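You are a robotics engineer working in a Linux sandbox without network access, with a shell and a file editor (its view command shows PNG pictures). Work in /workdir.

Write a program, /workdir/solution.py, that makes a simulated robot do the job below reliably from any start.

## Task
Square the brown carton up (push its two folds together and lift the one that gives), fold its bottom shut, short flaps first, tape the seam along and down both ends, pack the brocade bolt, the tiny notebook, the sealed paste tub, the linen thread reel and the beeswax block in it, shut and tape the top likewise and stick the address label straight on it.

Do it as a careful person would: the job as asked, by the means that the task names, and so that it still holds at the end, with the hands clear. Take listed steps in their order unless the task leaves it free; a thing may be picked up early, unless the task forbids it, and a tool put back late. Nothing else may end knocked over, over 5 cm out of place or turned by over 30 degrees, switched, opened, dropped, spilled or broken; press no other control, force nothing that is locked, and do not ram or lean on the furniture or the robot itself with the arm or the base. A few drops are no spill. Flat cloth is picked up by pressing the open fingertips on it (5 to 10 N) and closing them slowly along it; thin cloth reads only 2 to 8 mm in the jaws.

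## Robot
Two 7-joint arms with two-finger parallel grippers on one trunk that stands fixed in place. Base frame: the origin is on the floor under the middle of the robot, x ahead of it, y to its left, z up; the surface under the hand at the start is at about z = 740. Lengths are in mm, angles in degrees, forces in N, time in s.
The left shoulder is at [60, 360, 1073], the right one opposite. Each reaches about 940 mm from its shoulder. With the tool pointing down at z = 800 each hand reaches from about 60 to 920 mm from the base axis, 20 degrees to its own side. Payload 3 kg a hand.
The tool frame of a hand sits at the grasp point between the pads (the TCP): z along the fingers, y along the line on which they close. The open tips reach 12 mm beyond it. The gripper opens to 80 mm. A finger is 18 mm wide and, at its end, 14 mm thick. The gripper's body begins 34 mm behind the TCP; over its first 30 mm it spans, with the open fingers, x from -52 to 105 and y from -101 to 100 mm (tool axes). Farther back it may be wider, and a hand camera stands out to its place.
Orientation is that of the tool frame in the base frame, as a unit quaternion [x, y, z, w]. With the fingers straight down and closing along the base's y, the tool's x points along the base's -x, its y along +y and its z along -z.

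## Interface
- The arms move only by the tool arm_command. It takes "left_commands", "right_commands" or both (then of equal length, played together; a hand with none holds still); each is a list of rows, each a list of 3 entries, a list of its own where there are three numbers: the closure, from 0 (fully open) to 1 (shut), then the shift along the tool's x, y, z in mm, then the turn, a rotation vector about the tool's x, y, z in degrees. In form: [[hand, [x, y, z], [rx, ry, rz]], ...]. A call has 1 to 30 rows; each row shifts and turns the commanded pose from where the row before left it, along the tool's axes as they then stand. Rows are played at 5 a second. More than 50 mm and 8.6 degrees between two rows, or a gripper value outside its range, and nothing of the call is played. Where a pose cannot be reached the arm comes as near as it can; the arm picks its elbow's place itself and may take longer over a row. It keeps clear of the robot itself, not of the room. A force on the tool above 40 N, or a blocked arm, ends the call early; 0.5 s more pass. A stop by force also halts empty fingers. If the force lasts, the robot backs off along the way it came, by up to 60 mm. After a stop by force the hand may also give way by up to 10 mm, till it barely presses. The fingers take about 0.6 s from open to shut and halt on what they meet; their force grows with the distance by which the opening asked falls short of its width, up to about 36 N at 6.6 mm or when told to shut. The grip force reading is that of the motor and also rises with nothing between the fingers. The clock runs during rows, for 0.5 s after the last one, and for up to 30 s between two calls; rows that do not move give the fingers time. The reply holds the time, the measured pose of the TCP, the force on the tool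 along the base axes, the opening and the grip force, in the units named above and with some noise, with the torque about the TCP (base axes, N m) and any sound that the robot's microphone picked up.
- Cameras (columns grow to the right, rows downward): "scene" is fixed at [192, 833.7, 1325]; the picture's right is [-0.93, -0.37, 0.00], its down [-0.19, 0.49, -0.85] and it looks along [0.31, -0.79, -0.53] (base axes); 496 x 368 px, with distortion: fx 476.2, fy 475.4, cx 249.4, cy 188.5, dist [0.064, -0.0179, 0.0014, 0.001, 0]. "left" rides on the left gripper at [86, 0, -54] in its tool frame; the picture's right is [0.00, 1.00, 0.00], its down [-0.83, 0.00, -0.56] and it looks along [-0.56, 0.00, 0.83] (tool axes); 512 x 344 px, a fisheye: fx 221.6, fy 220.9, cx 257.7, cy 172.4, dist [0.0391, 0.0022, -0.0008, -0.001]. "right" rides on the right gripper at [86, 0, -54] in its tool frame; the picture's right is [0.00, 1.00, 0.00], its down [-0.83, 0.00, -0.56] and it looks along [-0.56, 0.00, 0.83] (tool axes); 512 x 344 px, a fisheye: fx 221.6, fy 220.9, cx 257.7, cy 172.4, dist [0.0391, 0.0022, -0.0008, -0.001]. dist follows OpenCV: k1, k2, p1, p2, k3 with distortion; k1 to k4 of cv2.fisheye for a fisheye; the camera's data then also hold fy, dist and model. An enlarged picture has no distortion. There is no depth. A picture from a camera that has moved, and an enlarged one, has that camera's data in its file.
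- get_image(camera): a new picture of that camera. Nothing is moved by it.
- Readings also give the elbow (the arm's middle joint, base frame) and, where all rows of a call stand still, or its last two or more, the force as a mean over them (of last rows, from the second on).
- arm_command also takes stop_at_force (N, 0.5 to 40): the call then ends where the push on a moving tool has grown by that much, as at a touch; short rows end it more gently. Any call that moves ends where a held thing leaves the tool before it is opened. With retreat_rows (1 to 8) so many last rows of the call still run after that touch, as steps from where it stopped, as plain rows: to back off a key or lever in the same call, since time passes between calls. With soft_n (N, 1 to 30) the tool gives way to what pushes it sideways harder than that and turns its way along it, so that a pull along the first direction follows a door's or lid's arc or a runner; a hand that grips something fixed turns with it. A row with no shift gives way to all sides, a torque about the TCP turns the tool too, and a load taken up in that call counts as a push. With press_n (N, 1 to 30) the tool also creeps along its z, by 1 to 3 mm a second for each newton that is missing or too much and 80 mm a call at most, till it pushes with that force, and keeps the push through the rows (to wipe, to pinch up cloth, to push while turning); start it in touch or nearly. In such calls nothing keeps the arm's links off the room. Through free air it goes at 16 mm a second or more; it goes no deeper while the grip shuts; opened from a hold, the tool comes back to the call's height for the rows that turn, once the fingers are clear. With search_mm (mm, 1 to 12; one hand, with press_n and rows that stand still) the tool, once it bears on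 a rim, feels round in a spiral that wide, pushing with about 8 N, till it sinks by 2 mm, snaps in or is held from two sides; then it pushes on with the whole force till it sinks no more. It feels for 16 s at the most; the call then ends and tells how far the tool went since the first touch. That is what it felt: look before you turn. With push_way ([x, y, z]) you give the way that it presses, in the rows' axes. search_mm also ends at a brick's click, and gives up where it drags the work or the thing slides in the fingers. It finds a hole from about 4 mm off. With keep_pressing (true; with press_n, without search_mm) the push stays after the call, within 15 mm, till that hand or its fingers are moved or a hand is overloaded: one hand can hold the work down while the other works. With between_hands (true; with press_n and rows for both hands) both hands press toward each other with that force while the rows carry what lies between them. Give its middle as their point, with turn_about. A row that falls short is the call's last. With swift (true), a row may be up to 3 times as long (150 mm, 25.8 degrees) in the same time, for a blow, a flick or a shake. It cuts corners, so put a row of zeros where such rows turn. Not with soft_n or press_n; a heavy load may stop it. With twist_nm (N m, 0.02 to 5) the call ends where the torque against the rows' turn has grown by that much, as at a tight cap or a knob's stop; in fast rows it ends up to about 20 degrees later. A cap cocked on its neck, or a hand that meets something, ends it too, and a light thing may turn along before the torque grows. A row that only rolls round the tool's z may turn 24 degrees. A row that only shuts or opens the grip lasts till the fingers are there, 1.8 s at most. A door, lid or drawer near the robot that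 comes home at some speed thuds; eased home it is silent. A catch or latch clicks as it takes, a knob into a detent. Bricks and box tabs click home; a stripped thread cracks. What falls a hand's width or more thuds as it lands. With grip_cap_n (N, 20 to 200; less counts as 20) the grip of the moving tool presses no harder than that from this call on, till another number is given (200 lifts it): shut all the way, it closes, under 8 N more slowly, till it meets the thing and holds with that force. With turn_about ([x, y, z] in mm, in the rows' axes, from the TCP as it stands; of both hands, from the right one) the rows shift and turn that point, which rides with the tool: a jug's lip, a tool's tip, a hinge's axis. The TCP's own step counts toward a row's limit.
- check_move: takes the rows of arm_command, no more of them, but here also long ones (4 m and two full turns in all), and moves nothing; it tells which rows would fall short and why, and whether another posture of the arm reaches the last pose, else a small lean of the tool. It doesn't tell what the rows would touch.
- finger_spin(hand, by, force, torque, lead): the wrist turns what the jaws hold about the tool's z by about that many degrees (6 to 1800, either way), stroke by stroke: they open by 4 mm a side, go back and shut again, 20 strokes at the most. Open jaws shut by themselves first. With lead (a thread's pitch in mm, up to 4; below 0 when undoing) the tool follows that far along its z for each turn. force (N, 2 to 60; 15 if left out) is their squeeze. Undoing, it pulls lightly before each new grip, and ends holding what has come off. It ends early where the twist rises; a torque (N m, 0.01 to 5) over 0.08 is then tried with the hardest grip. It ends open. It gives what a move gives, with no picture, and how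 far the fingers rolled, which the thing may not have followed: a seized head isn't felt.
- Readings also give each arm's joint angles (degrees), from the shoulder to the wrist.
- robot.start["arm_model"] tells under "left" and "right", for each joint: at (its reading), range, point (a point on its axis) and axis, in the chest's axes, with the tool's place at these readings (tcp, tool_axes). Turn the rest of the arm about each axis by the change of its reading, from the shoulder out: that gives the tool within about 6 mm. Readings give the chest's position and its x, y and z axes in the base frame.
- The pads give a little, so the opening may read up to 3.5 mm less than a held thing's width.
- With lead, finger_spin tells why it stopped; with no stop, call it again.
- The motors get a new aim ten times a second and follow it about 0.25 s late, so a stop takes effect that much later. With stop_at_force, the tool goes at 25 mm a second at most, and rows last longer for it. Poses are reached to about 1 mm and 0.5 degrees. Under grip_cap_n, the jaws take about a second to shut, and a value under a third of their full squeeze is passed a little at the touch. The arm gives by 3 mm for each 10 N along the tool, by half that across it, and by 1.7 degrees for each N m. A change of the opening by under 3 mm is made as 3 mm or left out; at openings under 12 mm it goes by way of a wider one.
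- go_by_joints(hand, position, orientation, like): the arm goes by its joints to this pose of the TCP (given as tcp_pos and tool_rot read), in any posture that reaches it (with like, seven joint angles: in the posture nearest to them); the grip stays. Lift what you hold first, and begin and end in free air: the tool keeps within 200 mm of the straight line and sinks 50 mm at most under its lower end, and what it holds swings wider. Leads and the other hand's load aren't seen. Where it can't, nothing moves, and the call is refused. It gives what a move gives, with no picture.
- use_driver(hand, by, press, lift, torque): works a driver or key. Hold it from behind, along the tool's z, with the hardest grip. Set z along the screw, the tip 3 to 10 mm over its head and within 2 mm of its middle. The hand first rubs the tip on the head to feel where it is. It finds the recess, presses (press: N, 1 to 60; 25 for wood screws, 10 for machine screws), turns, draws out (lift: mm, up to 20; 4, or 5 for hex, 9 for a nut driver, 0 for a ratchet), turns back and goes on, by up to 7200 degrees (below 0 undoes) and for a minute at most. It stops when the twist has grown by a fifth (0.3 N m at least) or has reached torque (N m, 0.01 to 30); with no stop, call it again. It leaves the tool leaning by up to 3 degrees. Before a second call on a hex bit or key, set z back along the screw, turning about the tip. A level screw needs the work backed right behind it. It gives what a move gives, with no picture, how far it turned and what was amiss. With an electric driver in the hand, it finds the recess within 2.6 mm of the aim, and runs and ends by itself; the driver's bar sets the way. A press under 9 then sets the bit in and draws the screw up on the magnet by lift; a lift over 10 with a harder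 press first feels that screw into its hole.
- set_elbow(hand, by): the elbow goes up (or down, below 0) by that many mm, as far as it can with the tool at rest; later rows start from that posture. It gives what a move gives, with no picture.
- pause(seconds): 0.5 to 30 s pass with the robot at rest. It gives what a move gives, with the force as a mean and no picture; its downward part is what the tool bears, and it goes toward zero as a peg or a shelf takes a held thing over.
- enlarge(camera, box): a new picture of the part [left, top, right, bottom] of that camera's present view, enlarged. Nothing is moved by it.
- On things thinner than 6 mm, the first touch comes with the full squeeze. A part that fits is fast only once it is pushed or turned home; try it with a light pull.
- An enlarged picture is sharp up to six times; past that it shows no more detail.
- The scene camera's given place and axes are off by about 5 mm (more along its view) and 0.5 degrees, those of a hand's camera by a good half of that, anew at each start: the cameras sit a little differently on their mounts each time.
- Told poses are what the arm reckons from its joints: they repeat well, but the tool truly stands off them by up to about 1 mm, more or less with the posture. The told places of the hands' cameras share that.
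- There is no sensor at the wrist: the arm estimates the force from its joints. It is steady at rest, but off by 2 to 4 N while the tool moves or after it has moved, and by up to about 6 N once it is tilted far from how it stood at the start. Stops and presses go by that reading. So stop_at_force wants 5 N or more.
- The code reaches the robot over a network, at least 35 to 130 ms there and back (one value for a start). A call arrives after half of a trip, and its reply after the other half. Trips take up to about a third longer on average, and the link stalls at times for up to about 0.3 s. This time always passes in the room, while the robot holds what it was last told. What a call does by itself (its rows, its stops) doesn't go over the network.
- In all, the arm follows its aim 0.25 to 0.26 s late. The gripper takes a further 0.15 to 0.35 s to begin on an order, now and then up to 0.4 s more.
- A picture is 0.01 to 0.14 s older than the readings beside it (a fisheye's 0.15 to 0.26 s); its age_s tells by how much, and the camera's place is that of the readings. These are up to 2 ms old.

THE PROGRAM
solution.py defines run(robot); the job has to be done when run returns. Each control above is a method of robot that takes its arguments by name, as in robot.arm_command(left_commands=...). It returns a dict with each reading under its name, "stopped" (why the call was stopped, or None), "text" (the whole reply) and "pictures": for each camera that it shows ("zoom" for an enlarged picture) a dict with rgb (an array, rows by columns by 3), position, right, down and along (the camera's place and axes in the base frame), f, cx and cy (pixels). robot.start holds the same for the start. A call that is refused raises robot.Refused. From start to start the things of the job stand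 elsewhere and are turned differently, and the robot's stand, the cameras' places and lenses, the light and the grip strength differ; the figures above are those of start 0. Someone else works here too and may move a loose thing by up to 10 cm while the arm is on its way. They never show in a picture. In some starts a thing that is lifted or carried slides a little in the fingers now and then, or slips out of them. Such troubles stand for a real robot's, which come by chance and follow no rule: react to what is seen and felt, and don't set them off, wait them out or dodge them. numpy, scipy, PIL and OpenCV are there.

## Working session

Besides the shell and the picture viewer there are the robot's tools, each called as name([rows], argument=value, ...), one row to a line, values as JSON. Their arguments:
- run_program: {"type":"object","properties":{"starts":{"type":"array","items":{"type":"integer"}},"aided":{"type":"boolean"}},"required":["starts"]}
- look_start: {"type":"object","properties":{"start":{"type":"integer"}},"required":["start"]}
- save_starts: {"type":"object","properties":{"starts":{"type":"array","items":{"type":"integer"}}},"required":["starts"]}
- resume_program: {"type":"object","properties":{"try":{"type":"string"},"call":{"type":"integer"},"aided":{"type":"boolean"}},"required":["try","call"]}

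Start 0 reads:
clock: 0.0
left_tcp_pos: [534.0, 413.0, 1087.2]
left_tool_rot: [0.001, 1.0, 0.0, 0.0]
left_force: [0.0, 0.0, 0.0]
left_torque: [0.0, 0.0, 0.0]
left_opening: 79.9
left_grasp_force: 0.2
left_joint angles: [-7.7, -12.8, 1.2, 130.4, 0.3, 62.4, -6.7]
left_elbow: [70.9, 359.8, 1399.0]
right_tcp_pos: [544.9, -175.7, 1030.5]
right_tool_rot: [0.0, 1.0, 0.0, 0.0]
right_force: [0.0, 0.0, 0.0]
right_torque: [0.0, 0.0, 0.0]
right_opening: 79.9
right_grasp_force: 0.0
right_joint angles: [16.4, -2.3, 4.4, 127.5, 0.2, 54.7, 20.7]
right_elbow: [124.9, -333.8, 1392.0]
chest position: [-0.1, 0.0, 1073.0]
chest axes: [[1.0, -0.0004, 0.0], [0.0004, 1.0, 0.0], [0.0, 0.0, 1.0]]
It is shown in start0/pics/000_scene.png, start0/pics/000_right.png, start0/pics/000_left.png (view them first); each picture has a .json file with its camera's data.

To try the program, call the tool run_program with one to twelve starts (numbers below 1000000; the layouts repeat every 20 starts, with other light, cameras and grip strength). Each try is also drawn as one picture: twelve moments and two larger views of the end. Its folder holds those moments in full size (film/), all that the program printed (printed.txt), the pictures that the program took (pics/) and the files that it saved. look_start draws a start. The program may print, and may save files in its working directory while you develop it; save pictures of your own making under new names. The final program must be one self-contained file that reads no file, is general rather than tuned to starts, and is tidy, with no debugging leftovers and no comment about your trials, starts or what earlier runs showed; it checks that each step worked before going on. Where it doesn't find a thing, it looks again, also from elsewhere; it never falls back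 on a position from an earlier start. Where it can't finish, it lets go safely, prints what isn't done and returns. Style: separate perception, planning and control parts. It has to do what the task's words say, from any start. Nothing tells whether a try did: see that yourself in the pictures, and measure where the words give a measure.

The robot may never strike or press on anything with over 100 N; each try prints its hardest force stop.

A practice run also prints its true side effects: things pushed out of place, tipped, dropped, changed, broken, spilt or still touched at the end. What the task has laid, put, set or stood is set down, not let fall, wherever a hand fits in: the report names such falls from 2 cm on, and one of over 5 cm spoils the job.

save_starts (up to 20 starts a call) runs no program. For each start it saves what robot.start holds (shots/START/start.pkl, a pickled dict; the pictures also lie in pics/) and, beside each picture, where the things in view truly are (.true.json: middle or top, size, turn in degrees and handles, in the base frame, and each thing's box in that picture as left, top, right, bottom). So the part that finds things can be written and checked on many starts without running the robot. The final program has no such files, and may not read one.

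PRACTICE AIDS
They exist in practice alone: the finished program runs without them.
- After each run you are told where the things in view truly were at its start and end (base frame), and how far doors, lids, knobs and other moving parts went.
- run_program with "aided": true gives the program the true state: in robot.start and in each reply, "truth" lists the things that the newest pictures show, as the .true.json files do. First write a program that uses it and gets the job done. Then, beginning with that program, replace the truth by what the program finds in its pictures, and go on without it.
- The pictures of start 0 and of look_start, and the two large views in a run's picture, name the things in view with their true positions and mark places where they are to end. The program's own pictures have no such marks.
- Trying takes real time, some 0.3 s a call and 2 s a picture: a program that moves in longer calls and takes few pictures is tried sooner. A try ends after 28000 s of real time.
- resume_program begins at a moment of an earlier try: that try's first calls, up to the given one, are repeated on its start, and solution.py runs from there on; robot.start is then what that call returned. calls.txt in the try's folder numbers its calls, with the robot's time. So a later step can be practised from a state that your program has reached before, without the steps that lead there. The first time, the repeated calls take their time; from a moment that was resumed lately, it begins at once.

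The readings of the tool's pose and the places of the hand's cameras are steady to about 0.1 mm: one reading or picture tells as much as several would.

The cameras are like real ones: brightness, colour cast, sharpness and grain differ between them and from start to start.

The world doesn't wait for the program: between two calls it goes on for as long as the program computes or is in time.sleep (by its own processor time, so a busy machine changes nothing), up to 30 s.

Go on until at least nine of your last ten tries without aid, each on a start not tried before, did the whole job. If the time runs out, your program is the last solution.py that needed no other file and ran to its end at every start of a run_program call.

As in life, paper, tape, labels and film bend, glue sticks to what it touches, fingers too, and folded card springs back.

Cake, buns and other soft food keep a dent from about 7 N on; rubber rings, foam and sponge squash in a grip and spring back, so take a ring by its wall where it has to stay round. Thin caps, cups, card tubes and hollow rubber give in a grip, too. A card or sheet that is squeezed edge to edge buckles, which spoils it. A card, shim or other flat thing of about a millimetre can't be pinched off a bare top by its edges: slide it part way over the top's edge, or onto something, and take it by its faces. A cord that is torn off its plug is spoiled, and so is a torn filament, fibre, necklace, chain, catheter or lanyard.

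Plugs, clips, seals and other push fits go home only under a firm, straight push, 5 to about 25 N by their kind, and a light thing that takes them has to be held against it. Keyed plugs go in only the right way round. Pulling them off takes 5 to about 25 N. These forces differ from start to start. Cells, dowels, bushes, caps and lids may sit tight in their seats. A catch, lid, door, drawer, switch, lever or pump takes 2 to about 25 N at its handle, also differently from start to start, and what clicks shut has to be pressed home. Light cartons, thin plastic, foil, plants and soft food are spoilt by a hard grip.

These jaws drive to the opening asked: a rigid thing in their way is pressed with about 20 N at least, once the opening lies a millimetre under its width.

```bash
cd /workdir; ls -laR . | head -50; cat start0/pics/*.json; nproc; free -g; python3 -V; pip list 2>/dev/null | head -80
```

```text
.:
total 16
drwxr-xr-x  4 agent agent 4096 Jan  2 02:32 .
drwxr-xr-x 22 root  root  4096 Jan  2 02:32 ..
drwxr-xr-x  2 agent agent 4096 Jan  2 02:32 pics
drwxr-xr-x  3 agent agent 4096 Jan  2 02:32 start0

./pics:
total 8
drwxr-xr-x 2 agent agent 4096 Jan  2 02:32 .
drwxr-xr-x 4 agent agent 4096 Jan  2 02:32 ..

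./start0:
total 12
drwxr-xr-x 3 agent agent 4096 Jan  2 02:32 .
drwxr-xr-x 4 agent agent 4096 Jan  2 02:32 ..
drwxr-xr-x 2 agent agent 4096 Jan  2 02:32 pics

./start0/pics:
total 804
drwxr-xr-x 2 agent agent   4096 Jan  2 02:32 .
drwxr-xr-x 3 agent agent   4096 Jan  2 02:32 ..
-rw-r--r-- 1 agent agent    268 Jan  1  1970 000_left.json
-rw-r--r-- 1 agent agent 243338 Jan  1  1970 000_left.png
-rw-r--r-- 1 agent agent    272 Jan  1  1970 000_right.json
-rw-r--r-- 1 agent agent 283851 Jan  1  1970 000_right.png
-rw-r--r-- 1 agent agent    271 Jan  1  1970 000_scene.json
-rw-r--r-- 1 agent agent 269537 Jan  1  1970 000_scene.png
{"position": [449.3, 412.8, 1140.4], "right": [0.0007, 1.0, -0.0012], "down": [0.8278, 0.0001, 0.561], "along": [0.561, -0.0014, -0.8278], "f": 221.6, "cx": 257.7, "cy": 172.4, "fy": 220.9, "dist": [0.0391, 0.0022, -0.0008, -0.001], "model": "fisheye", "age_s": 0.197}{"position": [460.1, -175.4, 1084.8], "right": [-0.0008, 1.0, -0.0015], "down": [0.8275, 0.0015, 0.5616], "along": [0.5616, -0.0007, -0.8275], "f": 221.6, "cx": 257.7, "cy": 172.4, "fy": 220.9, "dist": [0.0391, 0.0022, -0.0008, -0.001], "model": "fisheye", "age_s": 0.187}{"position": [192.0, 833.7, 1325.0], "right": [-0.9309, -0.3652, 0.0], "down": [-0.1934, 0.493, -0.8483], "along": [0.3098, -0.7897, -0.5295], "f": 476.2, "cx": 249.4, "cy": 188.5, "fy": 475.4, "dist": [0.064, -0.0179, 0.0014, 0.001, 0], "model": "radial", "age_s": 0.02}2
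               total        used        free      shared  buff/cache   available
Mem:               3           0           3           0           0           3
Swap:              0           0           0
Python 3.13.15
```

View /workdir/start0/pics/000_scene.png

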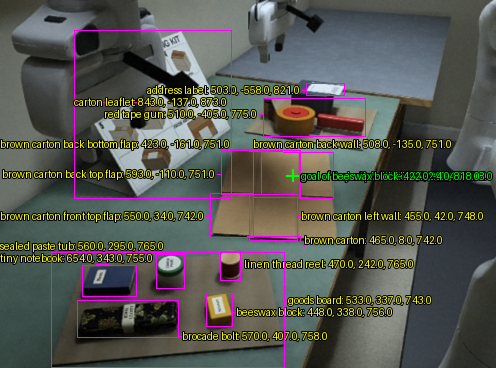

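View /workdir/start0/pics/000_right.png

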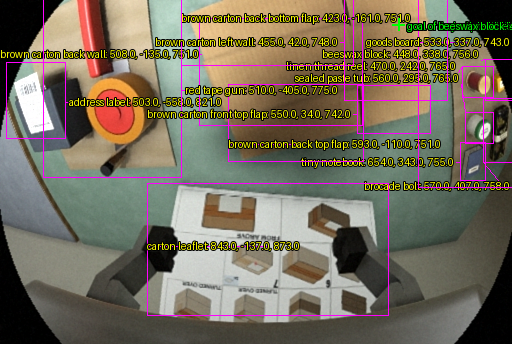

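View /workdir/start0/pics/000_left.png

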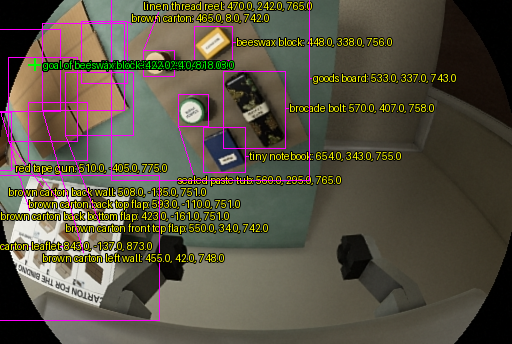

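save_starts(starts=[0,1,2,3,4,5,6,7,8,9,10,11,12,13,14,15,16,17,18,19])

```text
shots/0: start.pkl, pics/000_scene.true.json, pics/000_right.true.json, pics/000_left.true.json
shots/1: start.pkl, pics/000_scene.true.json, pics/000_right.true.json, pics/000_left.true.json
shots/2: start.pkl, pics/000_scene.true.json, pics/000_right.true.json, pics/000_left.true.json
shots/3: start.pkl, pics/000_scene.true.json, pics/000_right.true.json, pics/000_left.true.json
shots/4: start.pkl, pics/000_scene.true.json, pics/000_right.true.json, pics/000_left.true.json
shots/5: start.pkl, pics/000_scene.true.json, pics/000_right.true.json, pics/000_left.true.json
shots/6: start.pkl, pics/000_scene.true.json, pics/000_right.true.json, pics/000_left.true.json
shots/7: start.pkl, pics/000_scene.true.json, pics/000_right.true.json, pics/000_left.true.json
shots/8: start.pkl, pics/000_scene.true.json, pics/000_right.true.json, pics/000_left.true.json
shots/9: start.pkl, pics/000_scene.true.json, pics/000_right.true.json, pics/000_left.true.json
shots/10: start.pkl, pics/000_scene.true.json, pics/000_right.true.json, pics/000_left.true.json
shots/11: start.pkl, pics/000_scene.true.json, pics/000_right.true.json, pics/000_left.true.json
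shots/12: start.pkl, pics/000_scene.true.json, pics/000_right.true.json, pics/000_left.true.json
shots/13: start.pkl, pics/000_scene.true.json, pics/000_right.true.json, pics/000_left.true.json
shots/14: start.pkl, pics/000_scene.true.json, pics/000_right.true.json, pics/000_left.true.json
shots/15: start.pkl, pics/000_scene.true.json, pics/000_right.true.json, pics/000_left.true.json
shots/16: start.pkl, pics/000_scene.true.json, pics/000_right.true.json, pics/000_left.true.json
shots/17: start.pkl, pics/000_scene.true.json, pics/000_right.true.json, pics/000_left.true.json
shots/18: start.pkl, pics/000_scene.true.json, pics/000_right.true.json, pics/000_left.true.json
shots/19: start.pkl, pics/000_scene.true.json, pics/000_right.true.json, pics/000_left.true.json
```

```bash
cd /workdir; ls -R shots | head -40; cat shots/0/pics/*.true.json | head -200; python3 -c "
import numpy, scipy, cv2, PIL; print(numpy.__version__, scipy.__version__, cv2.__version__, PIL.__version__)
import importlib
for m in ['matplotlib','mujoco','sklearn','torch','skimage','numba']:
    try: importlib.import_module(m); print(m,'ok')
    except Exception as e: print(m,'no')
"
```

```text
shots:
0
1
10
11
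12
13
14
15
16
17
18
19
2
3
4
5
6
7
8
9

shots/0:
pics
start.pkl

shots/0/pics:
000_left.json
000_left.png
000_left.true.json
000_right.json
000_right.png
000_right.true.json
000_scene.json
000_scene.png
000_scene.true.json

shots/1:
pics
start.pkl
{"time_s": 0.0, "things": [{"name": "brown carton", "centre": [465.0, 8.0, 742.0], "size": [220.0, 101.0, 4.0], "yaw": -73.0, "tilt": 0, "foot_top_z": [740.0, 743.0], "box": [81, 21, 127, 83]}, {"name": "brocade bolt", "centre": [570.0, 407.0, 758.0], "size": [46.0, 150.0, 24.0], "yaw": -61.0, "tilt": 0, "foot_top_z": [746.0, 770.0], "box": [223, 71, 285, 148]}, {"name": "brown carton inside", "top": [422.0, -4.0, 818.0], "size": [208.0, 138.0], "yaw": -73.0}, {"name": "tiny notebook", "centre": [654.0, 343.0, 755.0], "size": [54.0, 78.0, 18.0], "yaw": -67.0, "tilt": 0, "foot_top_z": [746.0, 764.0], "box": [203, 127, 245, 172]}, {"name": "sealed paste tub", "centre": [560.0, 295.0, 765.0], "size": [48.0, 48.0, 38.0], "yaw": -63.0, "tilt": 0, "foot_top_z": [746.0, 784.0], "box": [178, 94, 208, 126]}, {"name": "linen thread reel", "centre": [470.0, 242.0, 765.0], "size": [36.0, 36.0, 38.0], "yaw": -63.0, "tilt": 0, "foot_top_z": [746.0, 784.0], "box": [143, 50, 174, 76]}, {"name": "beeswax block", "centre": [448.0, 338.0, 756.0], "size": [50.0, 34.0, 20.0], "yaw": -55.0, "tilt": 0, "foot_top_z": [746.0, 766.0], "box": [194, 26, 232, 60]}, {"name": "address label", "centre": [503.0, -558.0, 821.0], "size": [76.0, 100.0, 0.0], "yaw": -89.0, "tilt": 0, "foot_top_z": [820.0, 822.0]}, {"name": "brown carton back wall", "centre": [508.0, -135.0, 751.0], "moves": "turns", "axis": [-0.96, -0.29, 0.0], "pivot": [540.0, -240.0, 749.0], "now": 178.0, "shut_open": [90.0, 0.0], "box": [8, 57, 77, 141]}, {"name": "brown carton back top flap",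 "centre": [593.0, -110.0, 751.0], "handles": [[622.0, -101.0, 751.0]], "moves": "turns", "axis": [-0.29, 0.96, 0.0], "pivot": [556.0, -121.0, 751.0], "now": 0.0, "shut_open": [90.0, 0.0], "box": [28, 102, 87, 160]}, {"name": "brown carton back bottom flap", "centre": [423.0, -161.0, 751.0], "handles": [[405.0, -204.0, 751.0]], "moves": "turns", "axis": [0.29, -0.96, 0.0], "pivot": [459.0, -150.0, 751.0], "now": 0.0, "shut_open": [90.0, 0.0], "box": [-2, 29, 60, 111]}, {"name": "red tape gun", "centre": [510.0, -405.0, 775.0], "size": [307.0, 125.0, 58.0], "yaw": 1.0, "tilt": 0, "foot_top_z": [746.0, 804.0], "handles": [[417.0, -425.0, 775.0]], "box": [-6, 112, 11, 170]}, {"name": "goods board", "centre": [533.0, 337.0, 743.0], "size": [220.0, 340.0, 6.0], "yaw": -63.0, "tilt": 0, "foot_top_z": [740.0, 746.0], "box": [111, -23, 309, 180]}, {"name": "brown carton front top flap", "centre": [550.0, 34.0, 742.0], "handles": [[578.0, 43.0, 742.0]], "moves": "turns", "axis": [0.29, -0.96, 0.0], "pivot": [513.0, 23.0, 742.0], "now": 0.0, "shut_open": [90.0, 0.0], "box": [65, 72, 133, 135]}, {"name": "carton leaflet", "centre": [843.0, -137.0, 873.0], "size": [420.0, 193.0, 265.0], "yaw": -96.0, "tilt": 0, "foot_top_z": [740.0, 1005.0], "box": [-5, 175, 159, 320]}, {"name": "brown carton left wall", "centre": [455.0, 42.0, 748.0], "moves": "turns", "axis": [-0.96, -0.29, 0.0], "pivot": [476.0, -30.0, 749.0], "now": 2.0, "shut_open": [90.0, 0.0], "box": [42, 23, 124, 110]}]}{"time_s": 0.0, "things": [{"name": "brown carton", "centre": [465.0, 8.0, 742.0], "size": [220.0, 101.0, 4.0], "yaw": -73.0, "tilt": 0, "foot_top_z": [740.0, 743.0]}, {"name": "brocade bolt", "centre": [570.0, 407.0, 758.0], "size": [46.0, 150.0, 24.0], "yaw": -61.0, "tilt": 0, "foot_top_z": [746.0, 770.0],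 "box": [483, 98, 513, 162]}, {"name": "brown carton inside", "top": [422.0, -4.0, 818.0], "size": [208.0, 138.0], "yaw": -73.0}, {"name": "tiny notebook", "centre": [654.0, 343.0, 755.0], "size": [54.0, 78.0, 18.0], "yaw": -67.0, "tilt": 0, "foot_top_z": [746.0, 764.0], "box": [460, 142, 485, 180]}, {"name": "sealed paste tub", "centre": [560.0, 295.0, 765.0], "size": [48.0, 48.0, 38.0], "yaw": -63.0, "tilt": 0, "foot_top_z": [746.0, 784.0], "box": [465, 112, 493, 143]}, {"name": "linen thread reel", "centre": [470.0, 242.0, 765.0], "size": [36.0, 36.0, 38.0], "yaw": -63.0, "tilt": 0, "foot_top_z": [746.0, 784.0], "box": [462, 66, 493, 97]}, {"name": "beeswax block", "centre": [448.0, 338.0, 756.0], "size": [50.0, 34.0, 20.0], "yaw": -55.0, "tilt": 0, "foot_top_z": [746.0, 766.0], "box": [485, 59, 515, 100]}, {"name": "address label", "centre": [503.0, -558.0, 821.0], "size": [76.0, 100.0, 0.0], "yaw": -89.0, "tilt": 0, "foot_top_z": [820.0, 822.0], "box": [6, 62, 65, 138]}, {"name": "brown carton back wall", "centre": [508.0, -135.0, 751.0], "moves": "turns", "axis": [-0.96, -0.29, 0.0], "pivot": [540.0, -240.0, 749.0], "now": 178.0, "shut_open": [90.0, 0.0], "box": [199, 18, 362, 125]}, {"name": "brown carton back top flap", "centre": [593.0, -110.0, 751.0], "handles": [[622.0, -101.0, 751.0]], "moves": "turns", "axis": [-0.29, 0.96, 0.0], "pivot": [556.0, -121.0, 751.0], "now": 0.0, "shut_open": [90.0, 0.0], "box": [228, 84, 363, 161]}, {"name": "brown carton back bottom flap", "centre": [423.0, -161.0, 751.0], "handles": [[405.0, -204.0, 751.0]], "moves": "turns", "axis": [0.29, -0.96, 0.0], "pivot": [459.0, -150.0, 751.0], "now": 0.0, "shut_open": [90.0, 0.0], "box": [181, -28, 353, 65]}, {"name": "red tape gun", "centre": [510.0, -405.0, 775.0], "size": [307.0, 125.0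, 58.0], "yaw": 1.0, "tilt": 0, "foot_top_z": [746.0, 804.0], "handles": [[417.0, -425.0, 775.0]], "box": [43, -33, 181, 177]}, {"name": "goods board", "centre": [533.0, 337.0, 743.0], "size": [220.0, 340.0, 6.0], "yaw": -63.0, "tilt": 0, "foot_top_z": [740.0, 746.0], "box": [418, -3, 521, 187]}, {"name": "brown carton front top flap", "centre": [550.0, 34.0, 742.0], "handles": [[578.0, 43.0, 742.0]], "moves": "turns", "axis": [0.29, -0.96, 0.0], "pivot": [513.0, 23.0, 742.0], "now": 0.0, "shut_open": [90.0, 0.0], "box": [357, 85, 430, 133]}, {"name": "carton leaflet", "centre": [843.0, -137.0, 873.0], "size": [420.0, 193.0, 265.0], "yaw": -96.0, "tilt": 0, "foot_top_z": [740.0, 1005.0], "box": [147, 183, 388, 315]}, {"name": "brown carton left wall", "centre": [455.0, 42.0, 748.0], "moves": "turns", "axis": [-0.96, -0.29, 0.0], "pivot": [476.0, -30.0, 749.0], "now": 2.0, "shut_open": [90.0, 0.0], "box": [344, -3, 447, 100]}]}{"time_s": 0.0, "things": [{"name": "brown carton", "centre": [465.0, 8.0, 742.0], "size": [220.0, 101.0, 4.0], "yaw": -73.0, "tilt": 0, "foot_top_z": [740.0, 743.0], "box": [247, 236, 300, 241]}, {"name": "brocade bolt", "centre": [570.0, 407.0, 758.0], "size": [46.0, 150.0, 24.0], "yaw": -61.0, "tilt": 0, "foot_top_z": [746.0, 770.0], "box": [77, 300, 178, 337]}, {"name": "brown carton inside", "top": [422.0, -4.0, 818.0], "size": [208.0, 138.0], "yaw": -73.0}, {"name": "tiny notebook", "centre": [654.0, 343.0, 755.0], "size": [54.0, 78.0, 18.0], "yaw": -67.0, "tilt": 0, "foot_top_z": [746.0, 764.0], "box": [82, 265, 136, 296]}, {"name": "sealed paste tub", "centre": [560.0, 295.0, 765.0], "size": [48.0, 48.0, 38.0], "yaw": -63.0, "tilt": 0, "foot_top_z": [746.0, 784.0], "box": [156, 254, 184, 288]}, {"name": "linen thread reel", "centre": [470.0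, 242.0, 765.0], "size": [36.0, 36.0, 38.0], "yaw": -63.0, "tilt": 0, "foot_top_z": [746.0, 784.0], "box": [220, 251, 240, 280]}, {"name": "beeswax block", "centre": [448.0, 338.0, 756.0], "size": [50.0, 34.0, 20.0], "yaw": -55.0, "tilt": 0, "foot_top_z": [746.0, 766.0], "box": [206, 293, 232, 326]}, {"name": "address label", "centre": [503.0, -558.0, 821.0], "size": [76.0, 100.0, 0.0], "yaw": -89.0, "tilt": 0, "foot_top_z": [820.0, 822.0], "box": [306, 83, 344, 95]}, {"name": "brown carton back wall", "centre": [508.0, -135.0, 751.0], "moves": "turns", "axis": [-0.96, -0.29, 0.0], "pivot": [540.0, -240.0, 749.0], "now": 178.0, "shut_open": [90.0, 0.0], "box": [253, 150, 300, 197]}, {"name": "brown carton back top flap", "centre": [593.0, -110.0, 751.0], "handles": [[622.0, -101.0, 751.0]], "moves": "turns", "axis": [-0.29, 0.96, 0.0], "pivot": [556.0, -121.0, 751.0], "now": 0.0, "shut_open": [90.0, 0.0], "box": [221, 150, 261, 194]}, {"name": "brown carton back bottom flap", "centre": [423.0, -161.0, 751.0], "handles": [[405.0, -204.0, 751.0]], "moves": "turns", "axis": [0.29, -0.96, 0.0], "pivot": [459.0, -150.0, 751.0], "now": 0.0, "shut_open": [90.0, 0.0], "box": [299, 152, 333, 198]}, {"name": "red tape gun", "centre": [510.0, -405.0, 775.0], "size": [307.0, 125.0, 58.0], "yaw": 1.0, "tilt": 0, "foot_top_z": [746.0, 804.0], "handles": [[417.0, -425.0, 775.0]], "box": [263, 98, 365, 136]}, {"name": "goods board", "centre": [533.0, 337.0, 743.0], "size": [220.0, 340.0, 6.0], "yaw": -63.0, "tilt": 0, "foot_top_z": [740.0, 746.0], "box": [51, 252, 284, 367]}, {"name": "brown carton front top flap", "centre": [550.0, 34.0, 742.0], "handles": [[578.0, 43.0, 742.0]], "moves": "turns", "axis": [0.29, -0.96, 0.0], "pivot": [513.0, 23.0, 742.0], "now": 0.0, "shut_open": [90.0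, 0.0], "box": [210, 193, 253, 237]}, {"name": "carton leaflet", "centre": [843.0, -137.0, 873.0], "size": [420.0, 193.0, 265.0], "yaw": -96.0, "tilt": 0, "foot_top_z": [740.0, 1005.0], "box": [74, 30, 231, 198]}, {"name": "brown carton left wall", "centre": [455.0, 42.0, 748.0], "moves": "turns", "axis": [-0.96, -0.29, 0.0], "pivot": [476.0, -30.0, 749.0], "now": 2.0, "shut_open": [90.0, 0.0], "box": [249, 194, 297, 240]}]}2.3.5 1.16.1 4.12.0 12.3.0
matplotlib no
mujoco ok
sklearn no
torch no
skimage no
numba no
```

```bash
cd /workdir; python3 -c "
import pickle, json, numpy as np
s=pickle.load(open('shots/0/start.pkl','rb'))
for k,v in s.items():
    if k=='pictures':
        for c,p in v.items(): print(c,{a:(b if a!='rgb' else b.shape) for a,b in p.items()})
    else: print(k,':',v)
for i in range(20):
    th={}
    for c in ['scene','left','right']:
        for t in json.load(open(f'shots/{i}/pics/000_{c}.true.json'))['things']: th[t['name']]=t
    s=pickle.load(open(f'shots/{i}/start.pkl','rb'))
    print('---',i, s['left_tcp_pos'], s['right_tcp_pos'], s['chest position'] if 'chest position' in s else '', s['pictures']['scene']['position'])
    for n in sorted(th):
        t=th[n]
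        if 'moves' in t: continue
        print('   ',n,t.get('centre',t.get('top')),t['size'],t['yaw'],t.get('handles',''))
" > /tmp/o.txt; head -120 /tmp/o.txt
```

```text
stopped : None
text : clock: 0.0
left_tcp_pos: [534.0, 413.0, 1087.2]
left_tool_rot: [0.001, 1.0, 0.0, 0.0]
left_force: [0.0, 0.0, 0.0]
left_torque: [0.0, 0.0, 0.0]
left_opening: 79.9
left_grasp_force: 0.2
left_joint angles: [-7.7, -12.8, 1.2, 130.4, 0.3, 62.4, -6.7]
left_elbow: [70.9, 359.8, 1399.0]
right_tcp_pos: [544.9, -175.7, 1030.5]
right_tool_rot: [0.0, 1.0, 0.0, 0.0]
right_force: [0.0, 0.0, 0.0]
right_torque: [0.0, 0.0, 0.0]
right_opening: 79.9
right_grasp_force: 0.0
right_joint angles: [16.4, -2.3, 4.4, 127.5, 0.2, 54.7, 20.7]
right_elbow: [124.9, -333.8, 1392.0]
chest position: [-0.1, 0.0, 1073.0]
chest axes: [[1.0, -0.0004, 0.0], [0.0004, 1.0, 0.0], [0.0, 0.0, 1.0]]
clock : 0.0
left_tcp_pos : [534.0, 413.0, 1087.2]
left_tool_rot : [0.001, 1.0, 0.0, 0.0]
left_force : [0.0, 0.0, 0.0]
left_torque : [0.0, 0.0, 0.0]
left_opening : 79.9
left_grasp_force : 0.2
left_joint angles : [-7.7, -12.8, 1.2, 130.4, 0.3, 62.4, -6.7]
left_elbow : [70.9, 359.8, 1399.0]
right_tcp_pos : [544.9, -175.7, 1030.5]
right_tool_rot : [0.0, 1.0, 0.0, 0.0]
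right_force : [0.0, 0.0, 0.0]
right_torque : [0.0, 0.0, 0.0]
right_opening : 79.9
right_grasp_force : 0.0
right_joint angles : [16.4, -2.3, 4.4, 127.5, 0.2, 54.7, 20.7]
right_elbow : [124.9, -333.8, 1392.0]
chest position : [-0.1, 0.0, 1073.0]
chest axes : [[1.0, -0.0004, 0.0], [0.0004, 1.0, 0.0], [0.0, 0.0, 1.0]]
scene {'position': array([ 192. ,  833.7, 1325. ]), 'right': array([-0.9309, -0.3652,  0.    ]), 'down': array([-0.1934,  0.493 , -0.8483]), 'along': array([ 0.3098, -0.7897, -0.5295]), 'f': 476.2, 'cx': 249.4, 'cy': 188.5, 'fy': 475.4, 'dist': array([ 0.064 , -0.0179,  0.0014,  0.001 ,  0.    ]), 'model': 'radial', 'age_s': 0.02, 'rgb': (368, 496, 3)}
right {'position': array([ 460.1, -175.4, 1084.8]), 'right': array([-8.0e-04,  1.0e+00, -1.5e-03]), 'down': array([0.8275, 0.0015, 0.5616]), 'along': array([ 5.616e-01, -7.000e-04, -8.275e-01]), 'f': 221.6, 'cx': 257.7, 'cy': 172.4, 'fy': 220.9, 'dist': array([ 0.0391,  0.0022, -0.0008, -0.001 ]), 'model': 'fisheye', 'age_s': 0.187, 'rgb': (344, 512, 3)}
left {'position': array([ 449.3,  412.8, 1140.4]), 'right': array([ 7.0e-04,  1.0e+00, -1.2e-03]), 'down': array([8.278e-01, 1.000e-04, 5.610e-01]), 'along': array([ 0.561 , -0.0014, -0.8278]), 'f': 221.6, 'cx': 257.7, 'cy': 172.4, 'fy': 220.9, 'dist': array([ 0.0391,  0.0022, -0.0008, -0.001 ]), 'model': 'fisheye', 'age_s': 0.197, 'rgb': (344, 512, 3)}
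arm_model : {'left': {'at': [-7.67, -12.77, 1.18, 130.44, 0.29, 62.37, -6.68], 'range': [[-164.0, 164.0], [-99.0, 99.0], [-164.0, 164.0], [6.0, 174.0], [-164.0, 164.0], [-33.0, 179.0], [-209.0, 119.0]], 'point': [[60.0, 360.0, 0.0], [60.0, 360.0, 0.0], [-9.2, 350.7, 308.2], [70.7, 359.7, 326.4], [446.6, 403.2, 221.1], [446.6, 403.2, 221.1], [533.9, 413.3, 114.1]], 'axis': [[0.0, 0.0, -1.0], [-0.1335, 0.991, 0.0], [0.2191, 0.0295, -0.9753], [-0.1135, 0.9935, 0.0046], [-0.8796, -0.1026, 0.4645], [-0.1159, 0.9933, 0.0001], [0.0007, 0.0, 1.0]], 'slides': [False, False, False, False, False, False, False], 'tcp': [533.9, 413.3, 14.1], 'tool_axes': [[-1.0, 0.0005, 0.0007], [0.0005, 1.0, 0.0], [-0.0007, 0.0, -1.0]]}, 'right': {'at': [16.41, -2.27, 4.41, 127.53, 0.19, 54.74, 20.66], 'range': [[-164.0, 164.0], [-99.0, 99.0], [-164.0, 164.0], [6.0, 174.0], [-164.0, 164.0], [-33.0, 179.0], [-209.0, 119.0]], 'point': [[60.0, -360.0, 0.0], [60.0, -360.0, 0.0], [48.0, -363.5, 315.8], [125.0, -334.2, 319.0], [462.8, -206.3, 164.6], [462.8, -206.3, 164.6], [545.1, -175.2, 57.6]], 'axis': [[0.0, 0.0, 1.0], [-0.2825, 0.9593, 0.0], [-0.038, -0.0112, 0.9992], [-0.3555, 0.9347, -0.003], [0.7637, 0.2886, -0.5774], [-0.3537, 0.9354, -0.0004], [-0.0001, -0.0005, -1.0]], 'slides': [False, False, False, False, False, False, False], 'tcp': [545.1, -175.3, -42.4], 'tool_axes': [[-1.0, -0.0009, 0.0001], [-0.0009, 1.0, -0.0005], [-0.0001, -0.0005, -1.0]]}}
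--- 0 [534.0, 413.0, 1087.2] [544.9, -175.7, 1030.5] [-0.1, 0.0, 1073.0] [ 192.   833.7 1325. ]
    address label [503.0, -558.0, 821.0] [76.0, 100.0, 0.0] -89.0 
    beeswax block [448.0, 338.0, 756.0] [50.0, 34.0, 20.0] -55.0 
    brocade bolt [570.0, 407.0, 758.0] [46.0, 150.0, 24.0] -61.0 
    brown carton [465.0, 8.0, 742.0] [220.0, 101.0, 4.0] -73.0 
    brown carton inside [422.0, -4.0, 818.0] [208.0, 138.0] -73.0 
    carton leaflet [843.0, -137.0, 873.0] [420.0, 193.0, 265.0] -96.0 
    goods board [533.0, 337.0, 743.0] [220.0, 340.0, 6.0] -63.0 
    linen thread reel [470.0, 242.0, 765.0] [36.0, 36.0, 38.0] -63.0 
    red tape gun [510.0, -405.0, 775.0] [307.0, 125.0, 58.0] 1.0 [[417.0, -425.0, 775.0]]
    sealed paste tub [560.0, 295.0, 765.0] [48.0, 48.0, 38.0] -63.0 
    tiny notebook [654.0, 343.0, 755.0] [54.0, 78.0, 18.0] -67.0 
--- 1 [289.5, 711.5, 1035.9] [406.2, -59.0, 1055.0] [0.1, 0.0, 1073.1] [ -36.3 -773.2 1241.1]
    address label [620.0, -453.0, 821.0] [76.0, 100.0, 0.0] -90.0 
    beeswax block [641.0, 334.0, 756.0] [50.0, 34.0, 20.0] 6.0 
    brocade bolt [642.0, 475.0, 758.0] [46.0, 150.0, 24.0] 0.0 
    brown carton [636.0, 66.0, 742.0] [220.0, 101.0, 4.0] -69.0 
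    brown carton inside [595.0, 50.0, 818.0] [208.0, 138.0] -69.0 
    linen thread reel [735.0, 306.0, 765.0] [36.0, 36.0, 38.0] -2.0 
    red tape gun [631.0, -299.0, 775.0] [307.0, 125.0, 58.0] 0.0 [[538.0, -316.0, 775.0]]
    sealed paste tub [734.0, 411.0, 765.0] [48.0, 48.0, 38.0] -2.0 
    tiny notebook [739.0, 516.0, 755.0] [54.0, 78.0, 18.0] -6.0 
--- 2 [449.8, 452.1, 1004.4] [618.5, -43.3, 990.4] [-0.1, -0.1, 1073.0] [  78.   999.5 1103.7]
    address label [558.0, -369.0, 821.0] [76.0, 100.0, 0.0] -95.0 
    beeswax block [800.0, 437.0, 756.0] [50.0, 34.0, 20.0] 110.0 
    brocade bolt [665.0, 402.0, 758.0] [46.0, 150.0, 24.0] 104.0 
    brown carton [487.0, 177.0, 742.0] [220.0, 101.0, 4.0] -93.0 
    brown carton inside [443.0, 179.0, 818.0] [208.0, 138.0] -93.0 
    carton leaflet [881.0, 38.0, 873.0] [420.0, 193.0, 265.0] -88.0 
    linen thread reel [804.0, 535.0, 765.0] [36.0, 36.0, 38.0] 102.0 
    red tape gun [582.0, -217.0, 775.0] [307.0, 125.0, 58.0] -5.0 [[487.0, -227.0, 775.0]]
    sealed paste tub [703.0, 507.0, 765.0] [48.0, 48.0, 38.0] 102.0 
    tiny notebook [600.0, 485.0, 755.0] [54.0, 78.0, 18.0] 98.0 
--- 3 [443.1, 475.0, 1091.2] [587.3, 13.7, 995.5] [0.0, 0.1, 1072.9] [ -93.5 1291.1 1252.7]
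    address label [494.0, -366.0, 821.0] [76.0, 100.0, 0.0] -89.0 
    beeswax block [469.0, 508.0, 756.0] [50.0, 34.0, 20.0] -60.0 
    brocade bolt [597.0, 565.0, 758.0] [46.0, 150.0, 24.0] -66.0 
    brown carton [514.0, 154.0, 742.0] [220.0, 101.0, 4.0] -93.0 
    brown carton inside [470.0, 156.0, 818.0] [208.0, 138.0] -93.0 
    carton leaflet [834.0, 72.0, 873.0] [420.0, 193.0, 265.0] -95.0 
    linen thread reel [481.0, 410.0, 765.0] [36.0, 36.0, 38.0] -68.0 
    red tape gun [501.0, -212.0, 775.0] [307.0, 125.0, 58.0] 1.0 [[408.0, -232.0, 775.0]]
    sealed paste tub [576.0, 454.0, 765.0] [48.0, 48.0, 38.0] -68.0 
    tiny notebook [674.0, 493.0, 755.0] [54.0, 78.0, 18.0] -72.0 
--- 4 [502.7, 222.4, 1056.1] [511.2, -127.6, 992.2] [0.0, -0.0, 1073.0] [ 268.7 -980.8 1251.6]
    address label [543.0, -523.0, 821.0] [76.0, 100.0, 0.0] -89.0 
    beeswax block [455.0, 264.0, 756.0] [50.0, 34.0, 20.0] -50.0 
    brocade bolt [571.0, 343.0, 758.0] [46.0, 150.0, 24.0] -56.0 
    brown carton [466.0, -34.0, 742.0] [220.0, 101.0, 4.0] -89.0 
    brown carton inside [421.0, -35.0, 818.0] [208.0, 138.0] -89.0 
    linen thread reel [485.0, 170.0, 765.0] [36.0, 36.0, 38.0] -58.0 
    sealed paste tub [571.0, 230.0, 765.0] [48.0, 48.0, 38.0] -58.0 
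    tiny notebook [660.0, 286.0, 755.0] [54.0, 78.0, 18.0] -62.0 
--- 5 [448.2, 393.5, 1073.5] [406.3, -56.9, 1063.1] [0.1, -0.1, 1072.8] [  55.5 -736.1 1270.7]
    address label [648.0, -396.0, 821.0] [76.0, 100.0, 0.0] -78.0 
    beeswax block [631.0, 463.0, 756.0] [50.0, 34.0, 20.0] -68.0 
    brocade bolt [766.0, 501.0, 758.0] [46.0, 150.0, 24.0] -74.0 
    brown carton [608.0, 148.0, 742.0] [220.0, 101.0, 4.0] -60.0 
    brown carton inside [569.0, 126.0, 818.0] [208.0, 138.0] -60.0 
    linen thread reel [630.0, 364.0, 765.0] [36.0, 36.0, 38.0] -76.0 
    red tape gun [625.0, -244.0, 775.0] [307.0, 125.0, 58.0] 12.0 [[538.0, -281.0, 775.0]]
    sealed paste tub [730.0, 394.0, 765.0] [48.0, 48.0, 38.0] -76.0 
    tiny notebook [832.0, 419.0, 755.0] [54.0, 78.0, 18.0] -80.0 
--- 6 [479.7, 476.5, 1027.5] [590.6, -2.7, 1068.1] [-0.0, 0.1, 1072.9] [ -23.3  854.  1151.6]
    address label [536.0, -442.0, 821.0] [76.0, 100.0, 0.0] -88.0 
    beeswax block [528.0, 370.0, 756.0] [50.0, 34.0, 20.0] -13.0 
    brocade bolt [574.0, 503.0, 758.0] [46.0, 150.0, 24.0] -19.0 
    brown carton [559.0, 60.0, 742.0] [220.0, 101.0, 4.0] -100.0 
    brown carton inside [515.0, 68.0, 818.0] [208.0, 138.0] -100.0 
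    goods board [592.0, 426.0, 743.0] [220.0, 340.0, 6.0] -21.0 
    linen thread reel [607.0, 313.0, 765.0] [36.0, 36.0, 38.0] -21.0 
    sealed paste tub [641.0, 413.0, 765.0] [48.0, 48.0, 38.0] -21.0 
    tiny notebook [679.0, 510.0, 755.0] [54.0, 78.0, 18.0] -25.0 
--- 7 [507.1, 340.6, 993.7] [568.4, -147.8, 1050.4] [0.1, 0.0, 1073.1] [  86.9 -788.8 1302.4]
    address label [619.0, -462.0, 821.0] [76.0, 100.0, 0.0] -91.0 
    beeswax block [546.0, 369.0, 756.0] [50.0, 34.0, 20.0] -73.0 
    brocade bolt [683.0, 396.0, 758.0] [46.0, 150.0, 24.0] -79.0 
```

```bash
cd /workdir; python3 -c "
from PIL import Image
for c in ['scene','left','right']:
    ims=[Image.open(f'shots/{i}/pics/000_{c}.png') for i in range(20)]
    w,h=ims[0].size
    M=Image.new('RGB',(w*4,h*5))
    for i,im in enumerate(ims): M.paste(im,((i%4)*w,(i//4)*h))
    M.save(f'/tmp/m_{c}.png')
"
```

```text
(no output)
```

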